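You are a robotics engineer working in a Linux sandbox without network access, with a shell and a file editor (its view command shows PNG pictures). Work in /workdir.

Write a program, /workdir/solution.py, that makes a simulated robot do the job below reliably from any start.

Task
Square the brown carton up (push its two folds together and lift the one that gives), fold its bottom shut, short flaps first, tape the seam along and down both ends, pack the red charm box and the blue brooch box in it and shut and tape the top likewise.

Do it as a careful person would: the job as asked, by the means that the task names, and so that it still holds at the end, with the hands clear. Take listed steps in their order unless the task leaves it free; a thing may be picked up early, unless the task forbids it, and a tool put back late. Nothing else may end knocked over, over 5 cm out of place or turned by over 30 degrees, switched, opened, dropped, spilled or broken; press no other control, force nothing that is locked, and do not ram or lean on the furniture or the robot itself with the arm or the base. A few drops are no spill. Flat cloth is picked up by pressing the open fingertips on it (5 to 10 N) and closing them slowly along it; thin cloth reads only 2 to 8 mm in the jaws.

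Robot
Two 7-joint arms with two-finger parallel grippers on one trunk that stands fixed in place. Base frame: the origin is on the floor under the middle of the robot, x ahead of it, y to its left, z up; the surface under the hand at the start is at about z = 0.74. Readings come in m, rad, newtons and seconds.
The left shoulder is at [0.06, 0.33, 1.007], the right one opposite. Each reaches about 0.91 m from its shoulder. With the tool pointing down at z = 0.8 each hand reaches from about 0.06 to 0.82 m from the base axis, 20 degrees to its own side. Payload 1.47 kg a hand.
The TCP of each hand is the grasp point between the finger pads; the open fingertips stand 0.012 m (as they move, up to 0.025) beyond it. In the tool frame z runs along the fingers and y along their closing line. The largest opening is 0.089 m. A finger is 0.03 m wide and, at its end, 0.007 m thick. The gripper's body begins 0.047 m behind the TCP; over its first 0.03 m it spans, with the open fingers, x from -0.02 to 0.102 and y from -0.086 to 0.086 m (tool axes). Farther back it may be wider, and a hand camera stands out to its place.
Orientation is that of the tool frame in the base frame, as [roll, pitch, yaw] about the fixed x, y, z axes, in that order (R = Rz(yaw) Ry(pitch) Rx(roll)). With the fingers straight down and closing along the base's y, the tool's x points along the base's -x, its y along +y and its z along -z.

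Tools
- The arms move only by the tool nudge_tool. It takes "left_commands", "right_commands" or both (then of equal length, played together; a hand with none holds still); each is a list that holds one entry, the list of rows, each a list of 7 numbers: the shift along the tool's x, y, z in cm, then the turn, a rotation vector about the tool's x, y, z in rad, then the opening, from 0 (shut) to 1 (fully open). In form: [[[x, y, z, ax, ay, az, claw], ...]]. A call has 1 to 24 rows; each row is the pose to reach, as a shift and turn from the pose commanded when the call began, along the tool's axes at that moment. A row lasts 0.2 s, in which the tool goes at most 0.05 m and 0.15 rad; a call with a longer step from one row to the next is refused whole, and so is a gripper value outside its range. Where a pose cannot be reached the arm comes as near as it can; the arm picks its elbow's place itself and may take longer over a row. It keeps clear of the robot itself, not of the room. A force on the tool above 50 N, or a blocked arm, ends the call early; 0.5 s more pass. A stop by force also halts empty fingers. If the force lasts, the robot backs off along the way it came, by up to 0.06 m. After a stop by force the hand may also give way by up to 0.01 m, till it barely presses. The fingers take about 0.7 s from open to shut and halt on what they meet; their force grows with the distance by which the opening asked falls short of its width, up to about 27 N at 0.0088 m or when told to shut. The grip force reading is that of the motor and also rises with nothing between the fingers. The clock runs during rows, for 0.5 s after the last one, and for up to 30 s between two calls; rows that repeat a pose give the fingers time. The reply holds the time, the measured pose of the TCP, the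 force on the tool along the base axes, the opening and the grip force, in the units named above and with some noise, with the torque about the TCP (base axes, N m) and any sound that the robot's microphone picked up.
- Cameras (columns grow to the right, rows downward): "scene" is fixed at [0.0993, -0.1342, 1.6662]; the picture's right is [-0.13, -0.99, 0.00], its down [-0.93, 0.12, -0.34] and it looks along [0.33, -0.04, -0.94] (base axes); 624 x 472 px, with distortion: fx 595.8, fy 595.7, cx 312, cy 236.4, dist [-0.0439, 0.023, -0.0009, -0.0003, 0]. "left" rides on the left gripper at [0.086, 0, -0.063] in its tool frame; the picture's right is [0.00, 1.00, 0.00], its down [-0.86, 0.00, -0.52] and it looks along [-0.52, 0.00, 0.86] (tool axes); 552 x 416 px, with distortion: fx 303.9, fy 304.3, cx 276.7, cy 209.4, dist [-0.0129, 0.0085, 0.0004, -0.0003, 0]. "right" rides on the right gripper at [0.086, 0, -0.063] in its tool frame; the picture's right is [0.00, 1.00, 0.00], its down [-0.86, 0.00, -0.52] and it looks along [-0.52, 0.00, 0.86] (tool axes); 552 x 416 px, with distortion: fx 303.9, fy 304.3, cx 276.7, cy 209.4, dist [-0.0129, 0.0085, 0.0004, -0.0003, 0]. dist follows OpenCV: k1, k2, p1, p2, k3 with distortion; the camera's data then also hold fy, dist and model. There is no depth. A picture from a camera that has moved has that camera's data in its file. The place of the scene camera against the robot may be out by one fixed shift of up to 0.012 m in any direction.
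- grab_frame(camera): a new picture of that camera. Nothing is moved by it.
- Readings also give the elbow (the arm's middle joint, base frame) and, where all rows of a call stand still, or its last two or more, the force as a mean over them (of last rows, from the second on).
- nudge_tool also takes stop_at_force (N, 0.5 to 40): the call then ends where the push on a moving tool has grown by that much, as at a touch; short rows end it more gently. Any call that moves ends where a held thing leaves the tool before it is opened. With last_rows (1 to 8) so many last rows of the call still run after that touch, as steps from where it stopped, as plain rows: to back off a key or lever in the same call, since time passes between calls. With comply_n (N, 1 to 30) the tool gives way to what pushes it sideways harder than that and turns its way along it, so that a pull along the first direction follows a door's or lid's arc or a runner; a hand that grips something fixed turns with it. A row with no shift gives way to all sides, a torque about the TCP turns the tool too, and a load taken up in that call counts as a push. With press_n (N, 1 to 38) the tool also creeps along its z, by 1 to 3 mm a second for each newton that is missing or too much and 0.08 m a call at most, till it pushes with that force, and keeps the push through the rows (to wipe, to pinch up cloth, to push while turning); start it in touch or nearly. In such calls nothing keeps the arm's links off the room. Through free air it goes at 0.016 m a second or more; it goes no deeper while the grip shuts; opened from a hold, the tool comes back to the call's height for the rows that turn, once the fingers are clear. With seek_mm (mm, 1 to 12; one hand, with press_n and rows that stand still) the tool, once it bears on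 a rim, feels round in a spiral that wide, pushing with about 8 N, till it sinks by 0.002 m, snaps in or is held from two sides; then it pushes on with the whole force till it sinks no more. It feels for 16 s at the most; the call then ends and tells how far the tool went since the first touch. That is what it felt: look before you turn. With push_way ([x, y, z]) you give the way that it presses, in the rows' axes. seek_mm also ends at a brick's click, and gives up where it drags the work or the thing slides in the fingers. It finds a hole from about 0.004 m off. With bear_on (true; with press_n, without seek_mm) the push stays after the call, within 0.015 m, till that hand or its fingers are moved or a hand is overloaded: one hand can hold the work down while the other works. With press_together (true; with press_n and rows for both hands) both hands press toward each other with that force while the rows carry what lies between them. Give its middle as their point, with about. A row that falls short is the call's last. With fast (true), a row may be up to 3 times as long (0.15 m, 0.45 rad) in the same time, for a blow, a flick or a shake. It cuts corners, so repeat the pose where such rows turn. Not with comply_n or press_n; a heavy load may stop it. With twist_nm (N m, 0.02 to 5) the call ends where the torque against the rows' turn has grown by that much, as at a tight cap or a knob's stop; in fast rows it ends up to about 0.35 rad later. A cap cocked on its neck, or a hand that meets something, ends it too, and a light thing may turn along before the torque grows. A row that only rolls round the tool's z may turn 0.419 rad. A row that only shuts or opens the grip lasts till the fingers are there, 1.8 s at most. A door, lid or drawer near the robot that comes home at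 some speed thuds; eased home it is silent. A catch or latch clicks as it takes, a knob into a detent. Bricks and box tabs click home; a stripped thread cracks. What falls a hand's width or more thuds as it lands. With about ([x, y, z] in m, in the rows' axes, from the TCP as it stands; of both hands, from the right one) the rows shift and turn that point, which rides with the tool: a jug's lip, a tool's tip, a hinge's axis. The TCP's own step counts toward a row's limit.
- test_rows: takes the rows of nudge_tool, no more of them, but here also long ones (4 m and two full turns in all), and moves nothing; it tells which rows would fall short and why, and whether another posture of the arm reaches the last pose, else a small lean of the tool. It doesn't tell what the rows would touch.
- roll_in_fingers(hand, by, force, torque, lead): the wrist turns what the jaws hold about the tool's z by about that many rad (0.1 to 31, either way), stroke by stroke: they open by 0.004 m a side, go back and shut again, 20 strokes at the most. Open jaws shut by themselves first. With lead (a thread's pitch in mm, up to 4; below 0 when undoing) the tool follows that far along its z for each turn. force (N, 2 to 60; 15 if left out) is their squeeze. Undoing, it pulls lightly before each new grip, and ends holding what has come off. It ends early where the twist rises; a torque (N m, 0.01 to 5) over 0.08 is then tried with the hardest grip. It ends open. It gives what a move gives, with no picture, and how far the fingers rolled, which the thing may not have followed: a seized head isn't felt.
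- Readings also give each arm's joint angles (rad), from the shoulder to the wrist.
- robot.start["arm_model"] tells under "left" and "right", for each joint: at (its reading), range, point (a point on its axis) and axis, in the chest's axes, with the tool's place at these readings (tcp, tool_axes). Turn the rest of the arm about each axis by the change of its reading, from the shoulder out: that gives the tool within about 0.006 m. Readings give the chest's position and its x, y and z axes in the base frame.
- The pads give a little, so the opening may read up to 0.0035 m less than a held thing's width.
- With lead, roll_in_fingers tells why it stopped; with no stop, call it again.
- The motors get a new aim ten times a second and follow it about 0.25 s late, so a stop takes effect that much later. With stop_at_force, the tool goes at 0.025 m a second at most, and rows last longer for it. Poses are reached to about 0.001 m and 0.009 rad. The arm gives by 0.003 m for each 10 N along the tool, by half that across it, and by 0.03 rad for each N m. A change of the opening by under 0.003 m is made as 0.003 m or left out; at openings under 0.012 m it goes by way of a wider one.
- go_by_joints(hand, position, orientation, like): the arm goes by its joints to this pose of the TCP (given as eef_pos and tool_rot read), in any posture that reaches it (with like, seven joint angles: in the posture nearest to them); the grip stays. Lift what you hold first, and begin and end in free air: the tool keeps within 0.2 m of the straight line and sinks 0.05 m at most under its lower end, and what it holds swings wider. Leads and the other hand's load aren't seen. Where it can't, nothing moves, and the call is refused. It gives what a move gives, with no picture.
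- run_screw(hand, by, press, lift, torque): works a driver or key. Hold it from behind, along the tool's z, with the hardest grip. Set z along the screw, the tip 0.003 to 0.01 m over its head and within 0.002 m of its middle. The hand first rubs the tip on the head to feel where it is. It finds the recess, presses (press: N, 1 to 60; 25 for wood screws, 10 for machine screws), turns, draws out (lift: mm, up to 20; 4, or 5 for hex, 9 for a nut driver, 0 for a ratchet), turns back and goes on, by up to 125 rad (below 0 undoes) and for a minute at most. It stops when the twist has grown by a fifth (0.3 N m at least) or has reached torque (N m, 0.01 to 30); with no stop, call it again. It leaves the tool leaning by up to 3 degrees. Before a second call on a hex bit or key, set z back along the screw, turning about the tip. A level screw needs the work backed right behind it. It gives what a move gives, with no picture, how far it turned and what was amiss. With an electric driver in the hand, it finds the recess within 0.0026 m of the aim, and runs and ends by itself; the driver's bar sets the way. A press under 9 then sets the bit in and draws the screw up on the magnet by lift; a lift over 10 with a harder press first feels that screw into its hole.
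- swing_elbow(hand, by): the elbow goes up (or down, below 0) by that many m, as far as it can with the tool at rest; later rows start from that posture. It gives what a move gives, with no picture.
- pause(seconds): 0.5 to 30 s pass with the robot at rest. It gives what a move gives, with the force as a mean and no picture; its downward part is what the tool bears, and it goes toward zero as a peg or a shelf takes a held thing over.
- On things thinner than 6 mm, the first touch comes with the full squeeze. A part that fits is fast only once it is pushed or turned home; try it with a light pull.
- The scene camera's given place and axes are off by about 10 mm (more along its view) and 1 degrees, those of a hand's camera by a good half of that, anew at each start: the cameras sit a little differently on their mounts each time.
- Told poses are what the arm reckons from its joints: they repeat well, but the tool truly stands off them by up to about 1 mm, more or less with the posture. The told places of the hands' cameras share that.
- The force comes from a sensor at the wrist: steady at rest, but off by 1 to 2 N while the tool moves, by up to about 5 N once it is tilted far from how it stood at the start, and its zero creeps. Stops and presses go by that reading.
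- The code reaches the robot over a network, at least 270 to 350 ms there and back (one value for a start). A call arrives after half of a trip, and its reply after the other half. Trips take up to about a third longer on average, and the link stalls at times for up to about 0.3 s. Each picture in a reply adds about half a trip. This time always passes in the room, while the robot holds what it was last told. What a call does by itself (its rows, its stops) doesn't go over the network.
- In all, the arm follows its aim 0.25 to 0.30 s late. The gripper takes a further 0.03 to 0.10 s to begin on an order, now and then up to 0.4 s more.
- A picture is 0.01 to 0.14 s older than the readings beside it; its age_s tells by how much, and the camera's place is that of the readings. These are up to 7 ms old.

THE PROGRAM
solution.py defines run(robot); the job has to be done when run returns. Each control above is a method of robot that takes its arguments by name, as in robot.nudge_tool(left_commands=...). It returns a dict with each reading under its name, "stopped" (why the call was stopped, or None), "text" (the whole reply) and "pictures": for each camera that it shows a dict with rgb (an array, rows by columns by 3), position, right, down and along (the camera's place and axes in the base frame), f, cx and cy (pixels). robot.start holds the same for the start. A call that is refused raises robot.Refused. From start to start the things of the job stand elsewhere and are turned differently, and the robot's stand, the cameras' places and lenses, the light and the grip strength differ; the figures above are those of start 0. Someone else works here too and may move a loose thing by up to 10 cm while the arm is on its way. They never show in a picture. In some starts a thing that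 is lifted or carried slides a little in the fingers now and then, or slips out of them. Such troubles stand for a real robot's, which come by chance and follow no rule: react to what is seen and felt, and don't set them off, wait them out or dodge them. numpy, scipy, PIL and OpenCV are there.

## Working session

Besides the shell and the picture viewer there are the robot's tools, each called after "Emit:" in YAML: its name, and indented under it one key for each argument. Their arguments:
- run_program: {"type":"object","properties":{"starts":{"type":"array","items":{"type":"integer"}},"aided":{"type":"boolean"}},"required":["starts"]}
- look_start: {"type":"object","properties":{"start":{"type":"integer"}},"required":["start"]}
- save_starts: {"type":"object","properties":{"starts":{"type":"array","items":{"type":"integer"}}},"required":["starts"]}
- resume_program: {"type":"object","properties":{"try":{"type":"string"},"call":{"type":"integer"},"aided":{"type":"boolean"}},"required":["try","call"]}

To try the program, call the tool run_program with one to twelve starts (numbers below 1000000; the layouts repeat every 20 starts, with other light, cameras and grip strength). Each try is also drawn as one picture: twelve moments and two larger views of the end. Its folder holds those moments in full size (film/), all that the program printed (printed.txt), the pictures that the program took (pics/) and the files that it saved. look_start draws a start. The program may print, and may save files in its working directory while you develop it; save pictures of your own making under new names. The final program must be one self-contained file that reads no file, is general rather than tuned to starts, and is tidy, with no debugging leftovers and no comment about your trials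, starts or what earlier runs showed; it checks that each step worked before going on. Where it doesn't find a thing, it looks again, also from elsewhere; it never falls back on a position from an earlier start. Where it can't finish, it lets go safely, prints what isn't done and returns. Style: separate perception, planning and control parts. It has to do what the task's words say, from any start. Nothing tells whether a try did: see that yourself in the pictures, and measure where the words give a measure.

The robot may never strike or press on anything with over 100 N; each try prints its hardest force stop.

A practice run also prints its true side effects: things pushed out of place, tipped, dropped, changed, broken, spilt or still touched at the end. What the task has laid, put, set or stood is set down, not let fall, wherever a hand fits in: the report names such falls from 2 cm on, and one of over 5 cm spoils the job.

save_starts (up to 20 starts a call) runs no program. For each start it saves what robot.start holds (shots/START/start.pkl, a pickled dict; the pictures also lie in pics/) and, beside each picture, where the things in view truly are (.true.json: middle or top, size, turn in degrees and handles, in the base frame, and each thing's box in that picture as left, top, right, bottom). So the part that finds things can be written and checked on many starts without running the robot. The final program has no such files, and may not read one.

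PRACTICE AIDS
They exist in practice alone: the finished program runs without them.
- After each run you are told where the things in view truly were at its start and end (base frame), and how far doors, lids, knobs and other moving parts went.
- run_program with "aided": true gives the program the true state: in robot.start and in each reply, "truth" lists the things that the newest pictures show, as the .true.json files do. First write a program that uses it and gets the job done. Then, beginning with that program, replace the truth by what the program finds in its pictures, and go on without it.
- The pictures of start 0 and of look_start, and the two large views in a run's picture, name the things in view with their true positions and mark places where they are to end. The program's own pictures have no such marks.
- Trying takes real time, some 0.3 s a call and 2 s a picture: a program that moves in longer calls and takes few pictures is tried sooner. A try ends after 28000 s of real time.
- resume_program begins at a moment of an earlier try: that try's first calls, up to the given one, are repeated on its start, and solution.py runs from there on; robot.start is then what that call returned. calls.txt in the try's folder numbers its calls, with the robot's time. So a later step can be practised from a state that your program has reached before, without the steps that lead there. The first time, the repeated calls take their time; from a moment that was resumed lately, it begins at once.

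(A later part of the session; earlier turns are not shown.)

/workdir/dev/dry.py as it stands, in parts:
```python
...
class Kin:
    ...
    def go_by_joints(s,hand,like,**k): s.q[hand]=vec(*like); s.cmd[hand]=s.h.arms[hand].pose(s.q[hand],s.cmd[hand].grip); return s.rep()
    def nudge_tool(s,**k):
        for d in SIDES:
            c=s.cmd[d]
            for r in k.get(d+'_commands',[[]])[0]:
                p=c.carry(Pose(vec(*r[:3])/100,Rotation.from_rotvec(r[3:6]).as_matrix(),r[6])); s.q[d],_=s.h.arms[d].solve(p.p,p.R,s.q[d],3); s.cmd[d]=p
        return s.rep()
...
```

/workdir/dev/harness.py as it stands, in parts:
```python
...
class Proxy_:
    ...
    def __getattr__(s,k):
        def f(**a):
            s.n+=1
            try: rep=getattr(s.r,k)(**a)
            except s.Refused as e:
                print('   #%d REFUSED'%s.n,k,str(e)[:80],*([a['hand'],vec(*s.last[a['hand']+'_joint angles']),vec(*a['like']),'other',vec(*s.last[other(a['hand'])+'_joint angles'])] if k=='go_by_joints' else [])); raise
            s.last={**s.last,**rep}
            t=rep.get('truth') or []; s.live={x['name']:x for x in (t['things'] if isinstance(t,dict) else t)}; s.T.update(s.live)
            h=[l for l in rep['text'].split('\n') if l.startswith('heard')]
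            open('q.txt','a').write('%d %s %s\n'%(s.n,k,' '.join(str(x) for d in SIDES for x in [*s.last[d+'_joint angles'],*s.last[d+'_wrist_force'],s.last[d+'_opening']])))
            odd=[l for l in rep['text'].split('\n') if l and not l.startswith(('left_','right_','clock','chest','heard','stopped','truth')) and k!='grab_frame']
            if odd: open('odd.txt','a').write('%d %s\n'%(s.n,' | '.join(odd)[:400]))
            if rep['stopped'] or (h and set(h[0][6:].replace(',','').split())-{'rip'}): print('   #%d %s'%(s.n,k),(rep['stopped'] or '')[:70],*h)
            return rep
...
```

Emit:
run_program:
  starts: [80,81,84,85,86,88,90,92,95,96,99,119]

```text
start 80: the program ran to its end; ended at 1266 s after 676 calls; force stops 0; side effects: none; picture: runs/077_start80/film.png
truly, at the start (base frame, m): brown carton middle [0.413, -0.212, 0.742], turned -109.0 degrees; red charm box middle [0.511, 0.015, 0.755], turned 173.0 degrees; brown carton inside top [0.371, -0.198, 0.818], turned -109.0 degrees; blue brooch box middle [0.338, -0.003, 0.757], turned 3.0 degrees; brown carton back wall middle [0.365, -0.354, 0.751], turned to 178.0 degrees (shut 90.0, open 0.0); brown carton back top flap middle [0.449, -0.383, 0.751], turned to 0.0 degrees (shut 90.0, open 0.0); brown carton back bottom flap middle [0.281, -0.326, 0.751], turned to 0.0 degrees (shut 90.0, open 0.0); brown carton front top flap middle [0.497, -0.241, 0.742], turned to 0.0 degrees (shut 90.0, open 0.0); brown carton left wall middle [0.423, -0.184, 0.748], turned to 2.0 degrees (shut 90.0, open 0.0); red tape gun middle [0.385, -0.55, 0.769], turned 1.0 degrees; brown carton front bottom flap middle [0.329, -0.184, 0.742], turned to 0.0 degrees (shut 90.0, open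 0.0); brown carton left top flap middle [0.503, -0.211, 0.748], turned to 0.0 degrees (shut 90.0, open 0.0); brown carton left bottom flap middle [0.342, -0.156, 0.748], turned to 0.0 degrees (shut 90.0, open 0.0); carton leaflet middle [0.668, -0.22, 0.873], turned -88.0 degrees
truly, at the end (base frame, m): brown carton middle [0.309, -0.117, 0.792], turned 47.0 degrees; brown carton right top flap middle [0.415, -0.118, 0.839], turned to 90.0 degrees (shut 90.0, open 0.0); brown carton front top flap middle [0.337, -0.143, 0.843], turned to 90.3 degrees (shut 90.0, open 0.0); red tape gun middle [0.382, -0.549, 0.769], turned 4.0 degrees; brown carton back top flap middle [0.397, -0.191, 0.843], turned to 90.3 degrees (shut 90.0, open 0.0); brown carton right wall middle [0.44, -0.089, 0.792], turned to 87.6 degrees (shut 90.0, open 0.0); brown carton left top flap middle [0.319, -0.216, 0.839], turned to 90.0 degrees (shut 90.0, open 0.0)
truly, parts that move: brown carton back wall turns from 90 (shut) to 0 (open) degrees: 178 at the start, 45 to 178 on the way, 92.4 at the end; brown carton back top flap turns from 90 (shut) to 0 (open) degrees: 0 at the start, -0.1 to 90.3 on the way, 90.3 at the end; brown carton back bottom flap turns from 90 (shut) to 0 (open) degrees: 0 at the start, -2.2 to 90.3 on the way, 90.1 at the end; brown carton front top flap turns from 90 (shut) to 0 (open) degrees: 0 at the start, -2.2 to 90.7 on the way, 90.3 at the end; brown carton left wall turns from 90 (shut) to 0 (open) degrees: 2 at the start, 2 to 135 on the way, 87.6 at the end; brown carton front bottom flap turns from 90 (shut) to 0 (open) degrees: 0 at the start, -0.1 to 90.7 on the way, 90.1 at the end; brown carton left top flap turns from 90 (shut) to 0 (open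) degrees: 0 at the start, 0 to 127.3 on the way, 90 at the end; brown carton left bottom flap turns from 90 (shut) to 0 (open) degrees: 0 at the start, 0 to 130.5 on the way, 89.9 at the end
Could not pack the red box yet: the left arm did not get through: stopped (left hand): the held thing left the tool; the commanded pose is now the measured one

start 81: the program ran to its end; ended at 1240 s after 678 calls; force stops 0; side effects: none; picture: runs/077_start81/film.png
truly, at the start (base frame, m): brown carton middle [0.572, -0.11, 0.742], turned -91.0 degrees; red charm box middle [0.637, 0.117, 0.755], turned 106.0 degrees; brown carton inside top [0.528, -0.11, 0.818], turned -91.0 degrees; blue brooch box middle [0.495, 0.1, 0.757], turned -98.0 degrees; brown carton back bottom flap middle [0.48, -0.258, 0.751], turned to 0.0 degrees (shut 90.0, open 0.0); brown carton back wall middle [0.569, -0.26, 0.751], turned to 178.0 degrees (shut 90.0, open 0.0); brown carton back top flap middle [0.658, -0.262, 0.751], turned to 0.0 degrees (shut 90.0, open 0.0); brown carton front bottom flap middle [0.483, -0.109, 0.742], turned to 0.0 degrees (shut 90.0, open 0.0); brown carton left bottom flap middle [0.488, -0.079, 0.748], turned to 0.0 degrees (shut 90.0, open 0.0); brown carton left wall middle [0.573, -0.08, 0.748], turned to 2.0 degrees (shut 90.0, open 0.0); brown carton front top flap middle [0.661, -0.112, 0.742], turned to 0.0 degrees (shut 90.0, open 0.0); brown carton left top flap middle [0.658, -0.082, 0.748], turned to 0.0 degrees (shut 90.0, open 0.0); red tape gun middle [0.656, -0.5, 0.769], turned 12.0 degrees
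truly, at the end (base frame, m): brown carton middle [0.581, -0.135, 0.792], turned 157.0 degrees; brown carton right top flap middle [0.545, -0.035, 0.839], turned to 90.0 degrees (shut 90.0, open 0.0); brown carton back top flap middle [0.62, -0.026, 0.843], turned to 90.3 degrees (shut 90.0, open 0.0); brown carton right wall middle [0.509, -0.021, 0.792], turned to 87.4 degrees (shut 90.0, open 0.0); brown carton front top flap middle [0.596, -0.099, 0.843], turned to 90.3 degrees (shut 90.0, open 0.0)
truly, parts that move: brown carton back bottom flap turns from 90 (shut) to 0 (open) degrees: 0 at the start, -0.2 to 90.7 on the way, 90.1 at the end; brown carton back wall turns from 90 (shut) to 0 (open) degrees: 178 at the start, 45 to 178 on the way, 92.6 at the end; brown carton back top flap turns from 90 (shut) to 0 (open) degrees: 0 at the start, -0.3 to 90.7 on the way, 90.3 at the end; brown carton front bottom flap turns from 90 (shut) to 0 (open) degrees: 0 at the start, -2.4 to 90.3 on the way, 90 at the end; brown carton left bottom flap turns from 90 (shut) to 0 (open) degrees: 0 at the start, 0 to 131.6 on the way, 89.7 at the end; brown carton left wall turns from 90 (shut) to 0 (open) degrees: 2 at the start, 2 to 135 on the way, 87.4 at the end; brown carton front top flap turns from 90 (shut) to 0 (open) degrees: 0 at the start, -2.1 to 90.3 on the way, 90.3 at the end; brown carton left top flap turns from 90 (shut) to 0 (open) degrees: 0 at the start, 0 to 128.3 on the way, 90 at the end

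start 84: the program ran to its end; ended at 1206 s after 661 calls; force stops 0; side effects: none; picture: runs/077_start84/film.png
truly, at the start (base frame, m): brown carton middle [0.495, -0.067, 0.742], turned 13.0 degrees; red charm box middle [0.659, 0.211, 0.755], turned -99.0 degrees; brown carton inside top [0.505, -0.111, 0.818], turned 13.0 degrees; blue brooch box middle [0.507, 0.159, 0.757], turned -141.0 degrees; brown carton left bottom flap middle [0.485, -0.157, 0.748], turned to 0.0 degrees (shut 90.0, open 0.0); brown carton left wall middle [0.466, -0.074, 0.748], turned to 2.0 degrees (shut 90.0, open 0.0); brown carton front bottom flap middle [0.515, -0.154, 0.742], turned to 0.0 degrees (shut 90.0, open 0.0); brown carton left top flap middle [0.447, 0.009, 0.748], turned to 0.0 degrees (shut 90.0, open 0.0); brown carton front top flap middle [0.475, 0.019, 0.742], turned to 0.0 degrees (shut 90.0, open 0.0); brown carton back bottom flap middle [0.661, -0.12, 0.751], turned to 0.0 degrees (shut 90.0, open 0.0); brown carton back wall middle [0.641, -0.033, 0.751], turned to 178.0 degrees (shut 90.0, open 0.0); red tape gun middle [0.591, -0.352, 0.769], turned 9.0 degrees; brown carton back top flap middle [0.621, 0.053, 0.751], turned to 0.0 degrees (shut 90.0, open 0.0)
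truly, at the end (base frame, m): brown carton middle [0.523, 0.143, 0.792], turned -6.0 degrees; brown carton front top flap middle [0.519, 0.105, 0.843], turned to 90.3 degrees (shut 90.0, open 0.0); brown carton left top flap middle [0.45, 0.075, 0.839], turned to 90.0 degrees (shut 90.0, open 0.0); brown carton back top flap middle [0.517, 0.027, 0.843], turned to 90.3 degrees (shut 90.0, open 0.0); brown carton left wall middle [0.412, 0.078, 0.792], turned to 87.4 degrees (shut 90.0, open 0.0); brown carton right top flap middle [0.586, 0.057, 0.839], turned to 90.0 degrees (shut 90.0, open 0.0)
truly, parts that move: brown carton left bottom flap turns from 90 (shut) to 0 (open) degrees: 0 at the start, 0 to 130.5 on the way, 89.8 at the end; brown carton left wall turns from 90 (shut) to 0 (open) degrees: 2 at the start, 2 to 135 on the way, 87.4 at the end; brown carton front bottom flap turns from 90 (shut) to 0 (open) degrees: 0 at the start, -0.4 to 90.7 on the way, 90.1 at the end; brown carton left top flap turns from 90 (shut) to 0 (open) degrees: 0 at the start, 0 to 127.2 on the way, 90 at the end; brown carton front top flap turns from 90 (shut) to 0 (open) degrees: 0 at the start, -2.3 to 90.3 on the way, 90.3 at the end; brown carton back bottom flap turns from 90 (shut) to 0 (open) degrees: 0 at the start, -2.3 to 90.3 on the way, 90.1 at the end; brown carton back wall turns from 90 (shut) to 0 (open) degrees: 178 at the start, 45 to 178 on the way, 92.6 at the end; brown carton back top flap turns from 90 (shut) to 0 (open) degrees: 0 at the start, -1.6 to 90.7 on the way, 90.3 at the end

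start 85: the program ran to its end; ended at 1212 s after 657 calls; force stops 0; side effects: none; picture: runs/077_start85/film.png
truly, at the start (base frame, m): brown carton middle [0.524, 0.029, 0.742], turned -59.0 degrees; red charm box middle [0.627, 0.24, 0.755], turned 77.0 degrees; brown carton inside top [0.486, 0.006, 0.818], turned -59.0 degrees; blue brooch box middle [0.431, 0.202, 0.757], turned -111.0 degrees; brown carton left bottom flap middle [0.436, 0.012, 0.748], turned to 0.0 degrees (shut 90.0, open 0.0); brown carton front bottom flap middle [0.448, -0.016, 0.742], turned to 0.0 degrees (shut 90.0, open 0.0); brown carton back bottom flap middle [0.524, -0.145, 0.751], turned to 0.0 degrees (shut 90.0, open 0.0); brown carton left wall middle [0.509, 0.055, 0.748], turned to 2.0 degrees (shut 90.0, open 0.0); brown carton back wall middle [0.601, -0.1, 0.751], turned to 178.0 degrees (shut 90.0, open 0.0); brown carton left top flap middle [0.582, 0.098, 0.748], turned to 0.0 degrees (shut 90.0, open 0.0); brown carton front top flap middle [0.601, 0.074, 0.742], turned to 0.0 degrees (shut 90.0, open 0.0); brown carton back top flap middle [0.677, -0.055, 0.751], turned to 0.0 degrees (shut 90.0, open 0.0)
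truly, at the end (base frame, m): brown carton middle [0.573, -0.154, 0.792], turned 154.0 degrees
truly, parts that move: brown carton left bottom flap turns from 90 (shut) to 0 (open) degrees: 0 at the start, 0 to 126.4 on the way, 89.7 at the end; brown carton front bottom flap turns from 90 (shut) to 0 (open) degrees: 0 at the start, -2.2 to 90.4 on the way, 90 at the end; brown carton back bottom flap turns from 90 (shut) to 0 (open) degrees: 0 at the start, 0 to 90.7 on the way, 90.1 at the end; brown carton left wall turns from 90 (shut) to 0 (open) degrees: 2 at the start, 2 to 135 on the way, 87.4 at the end; brown carton back wall turns from 90 (shut) to 0 (open) degrees: 178 at the start, 45 to 178 on the way, 92.6 at the end; brown carton left top flap turns from 90 (shut) to 0 (open) degrees: 0 at the start, 0 to 127.1 on the way, 90 at the end; brown carton front top flap turns from 90 (shut) to 0 (open) degrees: 0 at the start, -1.8 to 90.3 on the way, 90.3 at the end; brown carton back top flap turns from 90 (shut) to 0 (open) degrees: 0 at the start, -2.3 to 90.3 on the way, 90.3 at the end
Could not fold the top's long flaps yet: the carton has moved

start 86: the program ran to its end; ended at 1097 s after 614 calls; force stops 0; side effects: none; picture: runs/077_start86/film.png
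truly, at the start (base frame, m): brown carton middle [0.494, -0.018, 0.742], turned -98.0 degrees; red charm box middle [0.604, 0.224, 0.755], turned 6.0 degrees; brown carton inside top [0.45, -0.012, 0.818], turned -98.0 degrees; blue brooch box middle [0.35, 0.183, 0.757], turned -128.0 degrees; brown carton back bottom flap middle [0.386, -0.155, 0.751], turned to 0.0 degrees (shut 90.0, open 0.0); brown carton front bottom flap middle [0.406, -0.006, 0.742], turned to 0.0 degrees (shut 90.0, open 0.0); brown carton left bottom flap middle [0.414, 0.023, 0.748], turned to 0.0 degrees (shut 90.0, open 0.0); brown carton back wall middle [0.474, -0.167, 0.751], turned to 178.0 degrees (shut 90.0, open 0.0); brown carton left wall middle [0.498, 0.012, 0.748], turned to 2.0 degrees (shut 90.0, open 0.0); brown carton back top flap middle [0.562, -0.178, 0.751], turned to 0.0 degrees (shut 90.0, open 0.0); brown carton left top flap middle [0.582, 0.0, 0.748], turned to 0.0 degrees (shut 90.0, open 0.0); brown carton front top flap middle [0.582, -0.03, 0.742], turned to 0.0 degrees (shut 90.0, open 0.0); red tape gun middle [0.499, -0.37, 0.769], turned 9.0 degrees
truly, at the end (base frame, m): brown carton middle [0.507, -0.239, 0.792], turned -152.0 degrees; brown carton right top flap middle [0.407, -0.204, 0.839], turned to 90.0 degrees (shut 90.0, open 0.0); brown carton front top flap middle [0.489, -0.206, 0.843], turned to 90.3 degrees (shut 90.0, open 0.0); brown carton right wall middle [0.374, -0.223, 0.792], turned to 87.4 degrees (shut 90.0, open 0.0); brown carton back top flap middle [0.447, -0.141, 0.843], turned to 90.3 degrees (shut 90.0, open 0.0); red tape gun middle [0.497, -0.369, 0.769], turned 12.0 degrees
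truly, parts that move: brown carton back bottom flap turns from 90 (shut) to 0 (open) degrees: 0 at the start, -0.2 to 90.3 on the way, 90.1 at the end; brown carton front bottom flap turns from 90 (shut) to 0 (open) degrees: 0 at the start, -2.3 to 90.7 on the way, 90 at the end; brown carton left bottom flap turns from 90 (shut) to 0 (open) degrees: 0 at the start, 0 to 126.4 on the way, 89.7 at the end; brown carton back wall turns from 90 (shut) to 0 (open) degrees: 178 at the start, 45 to 178 on the way, 92.6 at the end; brown carton left wall turns from 90 (shut) to 0 (open) degrees: 2 at the start, 2 to 135 on the way, 87.4 at the end; brown carton back top flap turns from 90 (shut) to 0 (open) degrees: 0 at the start, -1.6 to 90.6 on the way, 90.3 at the end; brown carton left top flap turns from 90 (shut) to 0 (open) degrees: 0 at the start, 0 to 125.8 on the way, 90 at the end; brown carton front top flap turns from 90 (shut) to 0 (open) degrees: 0 at the start, -2.3 to 90.3 on the way, 90.3 at the end

start 88: the program ran to its end; ended at 1160 s after 635 calls; force stops 0; side effects: none; picture: runs/077_start88/film.png
truly, at the start (base frame, m): brown carton middle [0.466, -0.007, 0.742], turned -120.0 degrees; red charm box middle [0.63, 0.189, 0.755], turned -105.0 degrees; brown carton inside top [0.428, 0.016, 0.818], turned -120.0 degrees; blue brooch box middle [0.429, 0.218, 0.757], turned -57.0 degrees; brown carton back wall middle [0.39, -0.136, 0.751], turned to 178.0 degrees (shut 90.0, open 0.0); brown carton back bottom flap middle [0.314, -0.091, 0.751], turned to 0.0 degrees (shut 90.0, open 0.0); brown carton back top flap middle [0.467, -0.181, 0.751], turned to 0.0 degrees (shut 90.0, open 0.0); brown carton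 front bottom flap middle [0.39, 0.038, 0.742], turned to 0.0 degrees (shut 90.0, open 0.0); brown carton left wall middle [0.482, 0.019, 0.748], turned to 2.0 degrees (shut 90.0, open 0.0); brown carton left bottom flap middle [0.408, 0.062, 0.748], turned to 0.0 degrees (shut 90.0, open 0.0); brown carton front top flap middle [0.543, -0.052, 0.742], turned to 0.0 degrees (shut 90.0, open 0.0); brown carton left top flap middle [0.555, -0.024, 0.748], turned to 0.0 degrees (shut 90.0, open 0.0); red tape gun middle [0.451, -0.38, 0.769], turned 4.0 degrees
truly, at the end (base frame, m): brown carton middle [0.493, -0.106, 0.792], turned -139.0 degrees; brown carton back top flap middle [0.413, -0.023, 0.843], turned to 90.3 degrees (shut 90.0, open 0.0); red tape gun middle [0.448, -0.381, 0.769], turned 6.0 degrees; brown carton left top flap middle [0.494, -0.007, 0.839], turned to 90.0 degrees (shut 90.0, open 0.0); brown carton back wall middle [0.388, 0.006, 0.792], turned to 92.4 degrees (shut 90.0, open 0.0)
truly, parts that move: brown carton back wall turns from 90 (shut) to 0 (open) degrees: 178 at the start, 45 to 178 on the way, 92.4 at the end; brown carton back bottom flap turns from 90 (shut) to 0 (open) degrees: 0 at the start, -2.3 to 90.3 on the way, 90.2 at the end; brown carton back top flap turns from 90 (shut) to 0 (open) degrees: 0 at the start, -1.8 to 90.7 on the way, 90.3 at the end; brown carton front bottom flap turns from 90 (shut) to 0 (open) degrees: 0 at the start, -0.2 to 90.7 on the way, 90 at the end; brown carton left wall turns from 90 (shut) to 0 (open) degrees: 2 at the start, 2 to 135 on the way, 87.6 at the end; brown carton left bottom flap turns from 90 (shut) to 0 (open) degrees: 0 at the start, 0 to 132.7 on the way, 89.7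 at the end; brown carton front top flap turns from 90 (shut) to 0 (open) degrees: 0 at the start, -0.3 to 90.3 on the way, 90.3 at the end; brown carton left top flap turns from 90 (shut) to 0 (open) degrees: 0 at the start, 0 to 129.4 on the way, 90 at the end

start 90: the program ran to its end; ended at 1195 s after 666 calls; force stops 0; side effects: none; picture: runs/077_start90/film.png
truly, at the start (base frame, m): brown carton middle [0.574, -0.146, 0.742], turned -86.0 degrees; red charm box middle [0.607, 0.099, 0.755], turned -118.0 degrees; brown carton inside top [0.53, -0.149, 0.818], turned -86.0 degrees; blue brooch box middle [0.48, 0.111, 0.757], turned -8.0 degrees; brown carton back bottom flap middle [0.498, -0.302, 0.751], turned to 0.0 degrees (shut 90.0, open 0.0); brown carton back wall middle [0.586, -0.295, 0.751], turned to 178.0 degrees (shut 90.0, open 0.0); brown carton front bottom flap middle [0.486, -0.153, 0.742], turned to 0.0 degrees (shut 90.0, open 0.0); brown carton left bottom flap middle [0.487, -0.122, 0.748], turned to 0.0 degrees (shut 90.0, open 0.0); brown carton left wall middle [0.572, -0.116, 0.748], turned to 2.0 degrees (shut 90.0, open 0.0); red tape gun middle [0.559, -0.473, 0.769], turned 6.0 degrees; brown carton back top flap middle [0.675, -0.288, 0.751], turned to 0.0 degrees (shut 90.0, open 0.0); brown carton front top flap middle [0.663, -0.139, 0.742], turned to 0.0 degrees (shut 90.0, open 0.0); brown carton left top flap middle [0.657, -0.109, 0.748], turned to 0.0 degrees (shut 90.0, open 0.0); carton leaflet middle [0.821, -0.101, 0.873], turned -91.0 degrees
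truly, at the end (base frame, m): brown carton middle [0.46, -0.134, 0.792], turned 27.0 degrees; brown carton left top flap middle [0.436, -0.23, 0.839], turned to 89.9 degrees (shut 90.0, open 0.0)
truly, parts that move: brown carton back bottom flap turns from 90 (shut) to 0 (open) degrees: 0 at the start, -2.3 to 90.3 on the way, 90.1 at the end; brown carton back wall turns from 90 (shut) to 0 (open) degrees: 178 at the start, 45 to 178 on the way, 92.6 at the end; brown carton front bottom flap turns from 90 (shut) to 0 (open) degrees: 0 at the start, -0.6 to 90.7 on the way, 90.1 at the end; brown carton left bottom flap turns from 90 (shut) to 0 (open) degrees: 0 at the start, 0 to 128.2 on the way, 89.9 at the end; brown carton left wall turns from 90 (shut) to 0 (open) degrees: 2 at the start, 2 to 135 on the way, 87.4 at the end; brown carton back top flap turns from 90 (shut) to 0 (open) degrees: 0 at the start, -2.4 to 90.3 on the way, 90.2 at the end; brown carton front top flap turns from 90 (shut) to 0 (open) degrees: 0 at the start, -0.5 to 90.1 on the way, 90.1 at the end; brown carton left top flap turns from 90 (shut) to 0 (open) degrees: 0 at the start, 0 to 127.1 on the way, 89.9 at the end

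start 92: the program ran to its end; ended at 1210 s after 659 calls; force stops 0; side effects: none; picture: runs/077_start92/film.png
truly, at the start (base frame, m): brown carton middle [0.522, -0.129, 0.742], turned -114.0 degrees; red charm box middle [0.547, 0.11, 0.755], turned 18.0 degrees; brown carton inside top [0.481, -0.111, 0.818], turned -114.0 degrees; blue brooch box middle [0.37, 0.041, 0.757], turned 8.0 degrees; brown carton back wall middle [0.462, -0.266, 0.751], turned to 178.0 degrees (shut 90.0, open 0.0); brown carton back bottom flap middle [0.381, -0.231, 0.751], turned to 0.0 degrees (shut 90.0, open 0.0); brown carton back top flap middle [0.544, -0.302, 0.751], turned to 0.0 degrees (shut 90.0, open 0.0); brown carton front bottom flap middle [0.441, -0.094, 0.742], turned to 0.0 degrees (shut 90.0, open 0.0); brown carton left wall middle [0.534, -0.102, 0.748], turned to 2.0 degrees (shut 90.0, open 0.0); brown carton left bottom flap middle [0.456, -0.068, 0.748], turned to 0.0 degrees (shut 90.0, open 0.0); brown carton front top flap middle [0.604, -0.165, 0.742], turned to 0.0 degrees (shut 90.0, open 0.0); brown carton left top flap middle [0.612, -0.136, 0.748], turned to 0.0 degrees (shut 90.0, open 0.0); red tape gun middle [0.454, -0.466, 0.769], turned -1.0 degrees; carton leaflet middle [0.76, -0.229, 0.873], turned -97.0 degrees
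truly, at the end (base frame, m): brown carton middle [0.458, -0.207, 0.792], turned 13.0 degrees; brown carton left top flap middle [0.411, -0.296, 0.839], turned to 90.0 degrees (shut 90.0, open 0.0); brown carton back top flap middle [0.489, -0.319, 0.843], turned to 90.3 degrees (shut 90.0, open 0.0); red tape gun middle [0.453, -0.465, 0.769], turned 0.0 degrees; brown carton back wall middle [0.498, -0.356, 0.792], turned to 92.0 degrees (shut 90.0, open 0.0); brown carton left wall middle [0.374, -0.306, 0.792], turned to 88.0 degrees (shut 90.0, open 0.0); brown carton front top flap middle [0.467, -0.245, 0.843], turned to 90.3 degrees (shut 90.0, open 0.0); brown carton right top flap middle [0.545, -0.267, 0.839], turned to 90.0 degrees (shut 90.0, open 0.0)
truly, parts that move: brown carton back wall turns from 90 (shut) to 0 (open) degrees: 178 at the start, 45 to 178 on the way, 92 at the end; brown carton back bottom flap turns from 90 (shut) to 0 (open) degrees: 0 at the start, -2.2 to 90.3 on the way, 90 at the end; brown carton back top flap turns from 90 (shut) to 0 (open) degrees: 0 at the start, -1.7 to 90.3 on the way, 90.3 at the end; brown carton front bottom flap turns from 90 (shut) to 0 (open) degrees: 0 at the start, -0.2 to 90.7 on the way, 90.1 at the end; brown carton left wall turns from 90 (shut) to 0 (open) degrees: 2 at the start, 2 to 135 on the way, 88 at the end; brown carton left bottom flap turns from 90 (shut) to 0 (open) degrees: 0 at the start, 0 to 128.2 on the way, 89.9 at the end; brown carton front top flap turns from 90 (shut) to 0 (open) degrees: 0 at the start, -1.4 to 90.3 on the way, 90.3 at the end; brown carton left top flap turns from 90 (shut) to 0 (open) degrees: 0 at the start, 0 to 127.2 on the way, 90 at the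 end

start 95: the program ran to its end; ended at 1276 s after 724 calls; force stops 0; side effects: none; picture: runs/077_start95/film.png
truly, at the start (base frame, m): brown carton middle [0.447, -0.182, 0.742], turned -95.0 degrees; red charm box middle [0.649, 0.037, 0.755], turned -127.0 degrees; brown carton inside top [0.403, -0.179, 0.818], turned -95.0 degrees; blue brooch box middle [0.405, 0.05, 0.757], turned 0.0 degrees; brown carton back wall middle [0.435, -0.332, 0.751], turned to 178.0 degrees (shut 90.0, open 0.0); brown carton back bottom flap middle [0.346, -0.324, 0.751], turned to 0.0 degrees (shut 90.0, open 0.0); brown carton back top flap middle [0.523, -0.339, 0.751], turned to 0.0 degrees (shut 90.0, open 0.0); brown carton left wall middle [0.45, -0.152, 0.748], turned to 2.0 degrees (shut 90.0, open 0.0); brown carton front bottom flap middle [0.359, -0.175, 0.742], turned to 0.0 degrees (shut 90.0, open 0.0); brown carton left bottom flap middle [0.365, -0.145, 0.748], turned to 0.0 degrees (shut 90.0, open 0.0); brown carton front top flap middle [0.536, -0.19, 0.742], turned to 0.0 degrees (shut 90.0, open 0.0); brown carton left top flap middle [0.535, -0.16, 0.748], turned to 0.0 degrees (shut 90.0, open 0.0); carton leaflet middle [0.757, -0.269, 0.873], turned -91.0 degrees; red tape gun middle [0.463, -0.548, 0.769], turned 4.0 degrees
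truly, at the end (base frame, m): brown carton middle [0.406, -0.204, 0.792], turned 22.0 degrees; red tape gun middle [0.458, -0.555, 0.769], turned 7.0 degrees; brown carton left top flap middle [0.374, -0.299, 0.839], turned to 90.0 degrees (shut 90.0, open 0.0); brown carton back top flap middle [0.456, -0.309, 0.843], turned to 90.3 degrees (shut 90.0, open 0.0)
truly, parts that move: brown carton back wall turns from 90 (shut) to 0 (open) degrees: 178 at the start, 45 to 178 on the way, 92.6 at the end; brown carton back bottom flap turns from 90 (shut) to 0 (open) degrees: 0 at the start, -1.5 to 90.3 on the way, 90 at the end; brown carton back top flap turns from 90 (shut) to 0 (open) degrees: 0 at the start, 0 to 90.3 on the way, 90.3 at the end; brown carton left wall turns from 90 (shut) to 0 (open) degrees: 2 at the start, 2 to 135 on the way, 87.4 at the end; brown carton front bottom flap turns from 90 (shut) to 0 (open) degrees: 0 at the start, -2.5 to 90.3 on the way, 90 at the end; brown carton left bottom flap turns from 90 (shut) to 0 (open) degrees: 0 at the start, 0 to 134.1 on the way, 89.7 at the end; brown carton front top flap turns from 90 (shut) to 0 (open) degrees: 0 at the start, -2.2 to 90.3 on the way, 90.3 at the end; brown carton left top flap turns from 90 (shut) to 0 (open) degrees: 0 at the start, 0 to 120.8 on the way, 90 at the end
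Could not pack the blue box yet: there is no way to where the work begins
Could not pack the blue box yet: there is no way to where the work begins
Could not pack the blue box yet: the right arm did not get through: stopped (right hand): the held thing left the tool; the commanded pose is now the measured one

start 96: the program ran to its end; ended at 1166 s after 641 calls; force stops 0; side effects: none; picture: runs/077_start96/film.png
truly, at the start (base frame, m): brown carton middle [0.481, -0.127, 0.742], turned -79.0 degrees; red charm box middle [0.568, 0.12, 0.755], turned -103.0 degrees; brown carton inside top [0.438, -0.136, 0.818], turned -79.0 degrees; blue brooch box middle [0.411, 0.075, 0.757], turned -149.0 degrees; brown carton back wall middle [0.511, -0.274, 0.751], turned to 178.0 degrees (shut 90.0, open 0.0); red tape gun middle [0.533, -0.453, 0.769], turned 5.0 degrees; brown carton back top flap middle [0.598, -0.257, 0.751], turned to 0.0 degrees (shut 90.0, open 0.0); brown carton back bottom flap middle [0.424, -0.292, 0.751], turned to 0.0 degrees (shut 90.0, open 0.0); brown carton front top flap middle [0.568, -0.11, 0.742], turned to 0.0 degrees (shut 90.0, open 0.0); brown carton left wall middle [0.475, -0.098, 0.748], turned to 2.0 degrees (shut 90.0, open 0.0); brown carton left top flap middle [0.559, -0.081, 0.748], turned to 0.0 degrees (shut 90.0, open 0.0); brown carton front bottom flap middle [0.394, -0.145, 0.742], turned to 0.0 degrees (shut 90.0, open 0.0); brown carton left bottom flap middle [0.392, -0.115, 0.748], turned to 0.0 degrees (shut 90.0, open 0.0); carton leaflet middle [0.827, -0.097, 0.873], turned -87.0 degrees
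truly, at the end (base frame, m): brown carton middle [0.425, -0.141, 0.792], turned 27.0 degrees; brown carton left top flap middle [0.4, -0.238, 0.839], turned to 90.0 degrees (shut 90.0, open 0.0); brown carton back top flap middle [0.483, -0.241, 0.843], turned to 90.3 degrees (shut 90.0, open 0.0)
truly, parts that move: brown carton back wall turns from 90 (shut) to 0 (open) degrees: 178 at the start, 45 to 178 on the way, 92.6 at the end; brown carton back top flap turns from 90 (shut) to 0 (open) degrees: 0 at the start, -2.3 to 90.3 on the way, 90.3 at the end; brown carton back bottom flap turns from 90 (shut) to 0 (open) degrees: 0 at the start, -2.3 to 90.5 on the way, 90 at the end; brown carton front top flap turns from 90 (shut) to 0 (open) degrees: 0 at the start, -0.6 to 90.5 on the way, 90.3 at the end; brown carton left wall turns from 90 (shut) to 0 (open) degrees: 2 at the start, 2 to 135 on the way, 87.4 at the end; brown carton left top flap turns from 90 (shut) to 0 (open) degrees: 0 at the start, 0 to 128.5 on the way, 90 at the end; brown carton front bottom flap turns from 90 (shut) to 0 (open) degrees: 0 at the start, 0 to 90.7 on the way, 90.1 at the end; brown carton left bottom flap turns from 90 (shut) to 0 (open) degrees: 0 at the start, 0 to 137.1 on the way, 89.9 at the end

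start 99: the program ran to its end; ended at 1213 s after 674 calls; force stops 0; side effects: none; picture: runs/077_start99/film.png
truly, at the start (base frame, m): brown carton middle [0.44, -0.206, 0.742], turned -83.0 degrees; red charm box middle [0.503, 0.003, 0.755], turned 86.0 degrees; brown carton inside top [0.395, -0.211, 0.818], turned -83.0 degrees; blue brooch box middle [0.375, 0.026, 0.757], turned 56.0 degrees; brown carton front bottom flap middle [0.351, -0.217, 0.742], turned to 0.0 degrees (shut 90.0, open 0.0); brown carton left bottom flap middle [0.352, -0.186, 0.748], turned to 0.0 degrees (shut 90.0, open 0.0); brown carton back bottom flap middle [0.37, -0.365, 0.751], turned to 0.0 degrees (shut 90.0, open 0.0); brown carton left wall middle [0.436, -0.176, 0.748], turned to 2.0 degrees (shut 90.0, open 0.0); brown carton back wall middle [0.458, -0.354, 0.751], turned to 178.0 degrees (shut 90.0, open 0.0); brown carton left top flap middle [0.52, -0.165, 0.748], turned to 0.0 degrees (shut 90.0, open 0.0); brown carton front top flap middle [0.528, -0.195, 0.742], turned to 0.0 degrees (shut 90.0, open 0.0); brown carton back top flap middle [0.546, -0.344, 0.751], turned to 0.0 degrees (shut 90.0, open 0.0); red tape gun middle [0.446, -0.531, 0.769], turned -1.0 degrees
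truly, at the end (base frame, m): brown carton middle [0.398, -0.201, 0.792], turned 23.0 degrees; red tape gun middle [0.442, -0.534, 0.769], turned 3.0 degrees; brown carton left top flap middle [0.366, -0.298, 0.839], turned to 90.0 degrees (shut 90.0, open 0.0); brown carton back top flap middle [0.445, -0.306, 0.843], turned to 90.3 degrees (shut 90.0, open 0.0)
truly, parts that move: brown carton front bottom flap turns from 90 (shut) to 0 (open) degrees: 0 at the start, -2.3 to 90.3 on the way, 90.1 at the end; brown carton left bottom flap turns from 90 (shut) to 0 (open) degrees: 0 at the start, 0 to 129.2 on the way, 89.8 at the end; brown carton back bottom flap turns from 90 (shut) to 0 (open) degrees: 0 at the start, -2.3 to 90.7 on the way, 90 at the end; brown carton left wall turns from 90 (shut) to 0 (open) degrees: 2 at the start, 2 to 135 on the way, 89.1 at the end; brown carton back wall turns from 90 (shut) to 0 (open) degrees: 178 at the start, 45 to 178 on the way, 90.9 at the end; brown carton left top flap turns from 90 (shut) to 0 (open) degrees: 0 at the start, 0 to 127.9 on the way, 90 at the end; brown carton front top flap turns from 90 (shut) to 0 (open) degrees: 0 at the start, -2.3 to 91 on the way, 90.3 at the end; brown carton back top flap turns from 90 (shut) to 0 (open) degrees: 0 at the start, -0.9 to 90.3 on the way, 90.3 at the end

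start 119: the program ran to its end; ended at 1520 s after 803 calls; force stops 1, the hardest at 61 N; side effects: none; picture: runs/077_start119/film.png
truly, at the start (base frame, m): brown carton middle [0.44, -0.206, 0.742], turned -83.0 degrees; red charm box middle [0.503, 0.003, 0.755], turned 86.0 degrees; brown carton inside top [0.395, -0.211, 0.818], turned -83.0 degrees; blue brooch box middle [0.375, 0.026, 0.757], turned 56.0 degrees; brown carton back wall middle [0.458, -0.354, 0.751], turned to 178.0 degrees (shut 90.0, open 0.0); brown carton back bottom flap middle [0.37, -0.365, 0.751], turned to 0.0 degrees (shut 90.0, open 0.0); brown carton back top flap middle [0.546, -0.343, 0.751], turned to 0.0 degrees (shut 90.0, open 0.0); brown carton left top flap middle [0.52, -0.165, 0.748], turned to 0.0 degrees (shut 90.0, open 0.0); brown carton left wall middle [0.436, -0.176, 0.748], turned to 2.0 degrees (shut 90.0, open 0.0); brown carton front bottom flap middle [0.351, -0.216, 0.742], turned to 0.0 degrees (shut 90.0, open 0.0); brown carton left bottom flap middle [0.352, -0.186, 0.748], turned to 0.0 degrees (shut 90.0, open 0.0); brown carton front top flap middle [0.528, -0.195, 0.742], turned to 0.0 degrees (shut 90.0, open 0.0); red tape gun middle [0.446, -0.53, 0.769], turned -1.0 degrees; carton leaflet middle [0.767, -0.267, 0.873], turned -98.0 degrees
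truly, at the end (base frame, m): brown carton middle [0.415, -0.086, 0.792], turned 31.0 degrees; brown carton front top flap middle [0.435, -0.118, 0.843], turned to 90.3 degrees (shut 90.0, open 0.0); brown carton right top flap middle [0.517, -0.116, 0.839], turned to 90.0 degrees (shut 90.0, open 0.0); red tape gun middle [0.44, -0.537, 0.769], turned 2.0 degrees; brown carton left top flap middle [0.398, -0.184, 0.839], turned to 90.0 degrees (shut 90.0, open 0.0); brown carton back top flap middle [0.48, -0.181, 0.843], turned to 90.3 degrees (shut 90.0, open 0.0)
truly, parts that move: brown carton back wall turns from 90 (shut) to 0 (open) degrees: 178 at the start, 45 to 178 on the way, 92.6 at the end; brown carton back bottom flap turns from 90 (shut) to 0 (open) degrees: 0 at the start, -2.3 to 90.3 on the way, 90.1 at the end; brown carton back top flap turns from 90 (shut) to 0 (open) degrees: 0 at the start, -2.7 to 90.3 on the way, 90.3 at the end; brown carton left top flap turns from 90 (shut) to 0 (open) degrees: 0 at the start, 0 to 128.5 on the way, 90 at the end; brown carton left wall turns from 90 (shut) to 0 (open) degrees: 2 at the start, 2 to 135 on the way, 87.4 at the end; brown carton front bottom flap turns from 90 (shut) to 0 (open) degrees: 0 at the start, -0.6 to 90.7 on the way, 90.1 at the end; brown carton left bottom flap turns from 90 (shut) to 0 (open) degrees: 0 at the start, 0 to 127.5 on the way, 89.8 at the end; brown carton front top flap turns from 90 (shut) to 0 (open) degrees: 0 at the start, -0.8 to 90.7 on the way, 90.3 at the end
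Could not square the carton up yet: stopped in row 9 (right hand): the force on the tool passed its limit at 61 N (the readings are from after the stop); the commanded pose is now the measured one
Could not pack the red box yet: stopped in row 5 (right hand): the force on the tool changed by as much as was asked; the commanded pose now lies on the row's line, as far along as the tool got
Could not take the tape gun yet: stopped in row 10 (right hand): the held thing left the tool; the commanded pose is now the measured one
```

```bash
cd /workdir; cp solution.py bak/solution_077.py; rm -rf bak/src_077; cp -r src bak/src_077; ls runs/077_start119 runs/077_start119/film; grep -n "passed its limit" runs/077_start119/calls.txt | cut -c1-200; sed -n 1,3p runs/077_start119/calls.txt | cut -c1-200; cat dev/sc.py; ls runs/077_start119/pics | head -60 | tr '\n' ' '
```

```text
runs/077_start119:
calls.txt
film
film.png
pics
printed.txt
solution.py

runs/077_start119/film:
00_0s.png
01_222s.png
02_448s.png
03_736s.png
04_896s.png
05_1012s.png
06_1116s.png
07_1198s.png
08_1236s.png
09_1306s.png
10_1355s.png
11_1520s.png
1 2.0 s go_by_joints
2 3.9 s go_by_joints
3 5.9 s go_by_joints
# sc.py run n1 n2 ... : cropped scene pics side by side
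import sys,cv2,numpy as np
r=sys.argv[1]; a=[]
for n in sys.argv[2:]:
    im=cv2.imread('/workdir/runs/%s/pics/%s.png'%(r,n if '_' in n else '%03d_scene'%int(n))); im=cv2.resize(im,(400,302),interpolation=cv2.INTER_AREA); cv2.putText(im,n,(4,16),0,.55,(0,255,255),1); a.append(im)
a+=[a[0]*0]*(-len(a)%4); cv2.imwrite('/workdir/view/a.png',np.vstack([np.hstack(a[i:i+4]) for i in range(0,len(a),4)]))
000_left.json 000_left.png 000_right.json 000_right.png 000_scene.json 000_scene.png 023_left.json 023_left.png 028_left.json 028_left.png 035_left.json 035_left.png 040_left.json 040_left.png 046_right.json 046_right.png 054_right.json 054_right.png 059_right.json 059_right.png 064_right.json 064_right.png 067_scene.json 067_scene.png 068_left.json 068_left.png 069_right.json 069_right.png 082_scene.json 082_scene.png 083_left.json 083_left.png 084_right.json 084_right.png 088_scene.json 088_scene.png 089_left.json 089_left.png 090_right.json 090_right.png 113_scene.json 113_scene.png 114_left.json 114_left.png 115_right.json 115_right.png 122_scene.json 122_scene.png 123_left.json 123_left.png 124_right.json 124_right.png 127_scene.json 127_scene.png 128_left.json 128_left.png 129_right.json 129_right.png 147_scene.json 147_scene.png 
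```

View /workdir/runs/077_start119/film.png

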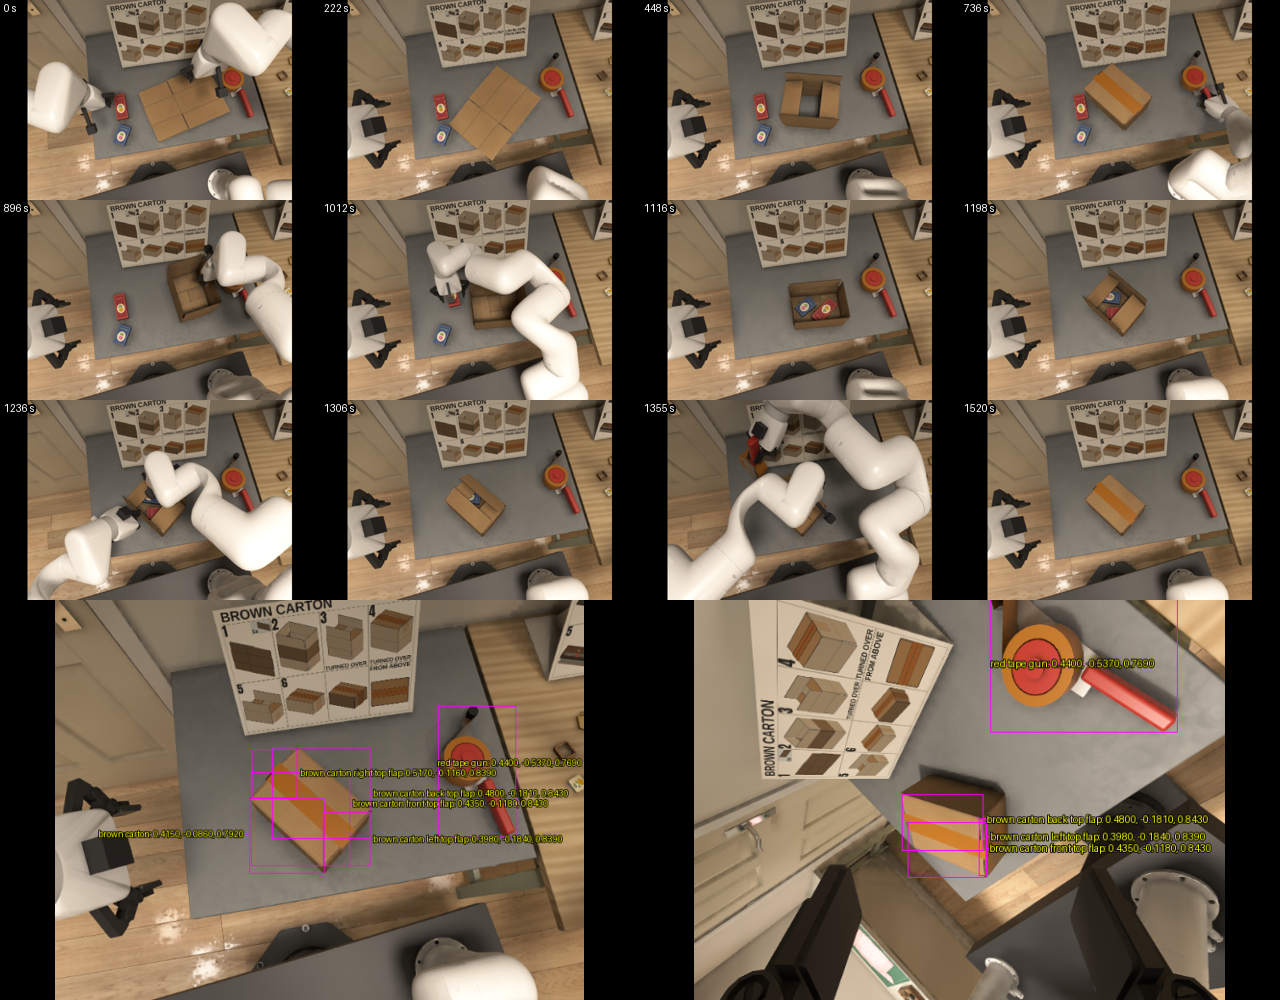

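```bash
cd /workdir && sed -n 110,235p runs/077_start119/calls.txt | cut -c1-120 | awk '{printf "%s|", $0}' | sed 's/go_by_joints/G/g; s/nudge_tool/N/g; s/grab_frame/P/g; s/ s / /g'; echo; ls runs/077_start119/pics/*scene.png | sed 's/.*\///; s/_scene.png//' | tr '\n' ' '
```

```text
110 195.2 N|111 196.8 N|112 198.6 N|113 200.3 N|114 209.5 N|115 214.2 N|116 216.1 G|117 218.0 N|118 219.9 G|119 221.8 G|120 223.3 N|121 223.7 P|122 224.3 P|123 224.9 P|124 233.9 N|125 235.8 G|126 237.7 G|127 239.6 G|128 241.5 G|129 243.3 N|130 246.2 G|131 246.5 P|132 247.2 P|133 247.7 P|134 250.0 N|135 254.4 N|136 254.8 P|137 255.5 P|138 256.1 P|139 257.9 pause|140 261.0 N|141 262.2 N|142 263.4 N|143 264.5 N|144 265.9 pause|145 269.0 N|146 270.2 N|147 276.0 N|148 278.3 N|149 280.3 G|150 282.3 G|151 284.3 G|152 286.3 G|153 288.3 G|154 290.2 N|155 292.8 G|156 295.3 N|157 295.7 P|158 296.3 P|159 296.8 P|160 299.3 N|161 301.4 G|162 303.3 G|163 304.8 N|164 306.5 G|165 308.3 G|166 308.8 P|167 309.4 P|168 310.0 P|169 311.5 N|170 315.6 N|171 316.1 P|172 316.6 P|173 317.2 P|174 319.7 N|175 321.1 pause|176 325.8 N|177 330.0 N|178 332.2 N|179 337.2 N|180 340.3 N|181 342.8 N|182 344.8 G|183 346.9 G|184 348.8 G|185 350.5 N|186 352.2 G|187 353.9 G|188 355.2 N|189 355.7 P|190 356.2 P|191 356.9 P|192 361.6 N|193 363.5 G|194 365.6 G|195 367.5 G|196 369.1 N|197 370.9 G|198 372.5 G|199 372.9 P|200 373.4 P|201 374.0 P|202 375.6 N|203 380.7 N|204 381.1 P|205 381.6 P|206 382.2 P|207 384.3 pause|208 386.2 N|209 387.3 N|210 391.6 N|211 393.8 N|212 395.8 N|213 397.6 G|214 399.4 G|215 400.9 N|216 402.7 G|217 404.5 G|218 405.9 N|219 406.3 P|220 406.9 P|221 407.6 P|222 409.8 N|223 412.0 G|224 414.3 N|225 416.0 G|226 417.6 G|227 418.0 P|228 418.7 P|229 419.2 P|230 420.7 N|231 424.5 N|232 424.9 P|233 425.5 P|234 426.1 P|235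 433.2 N|
000 067 082 088 113 122 127 147 158 163 186 195 200 220 230 235 251 259 264 276 284 288 297 304 309 322 329 333 350 410 441 451 456 469 478 483 496 501 505 515 522 532 538 542 552 559 563 578 589 595 599 607 620 627 632 642 649 653 662 670 677 684 689 702 709 713 723 730 734 753 813 842 
```

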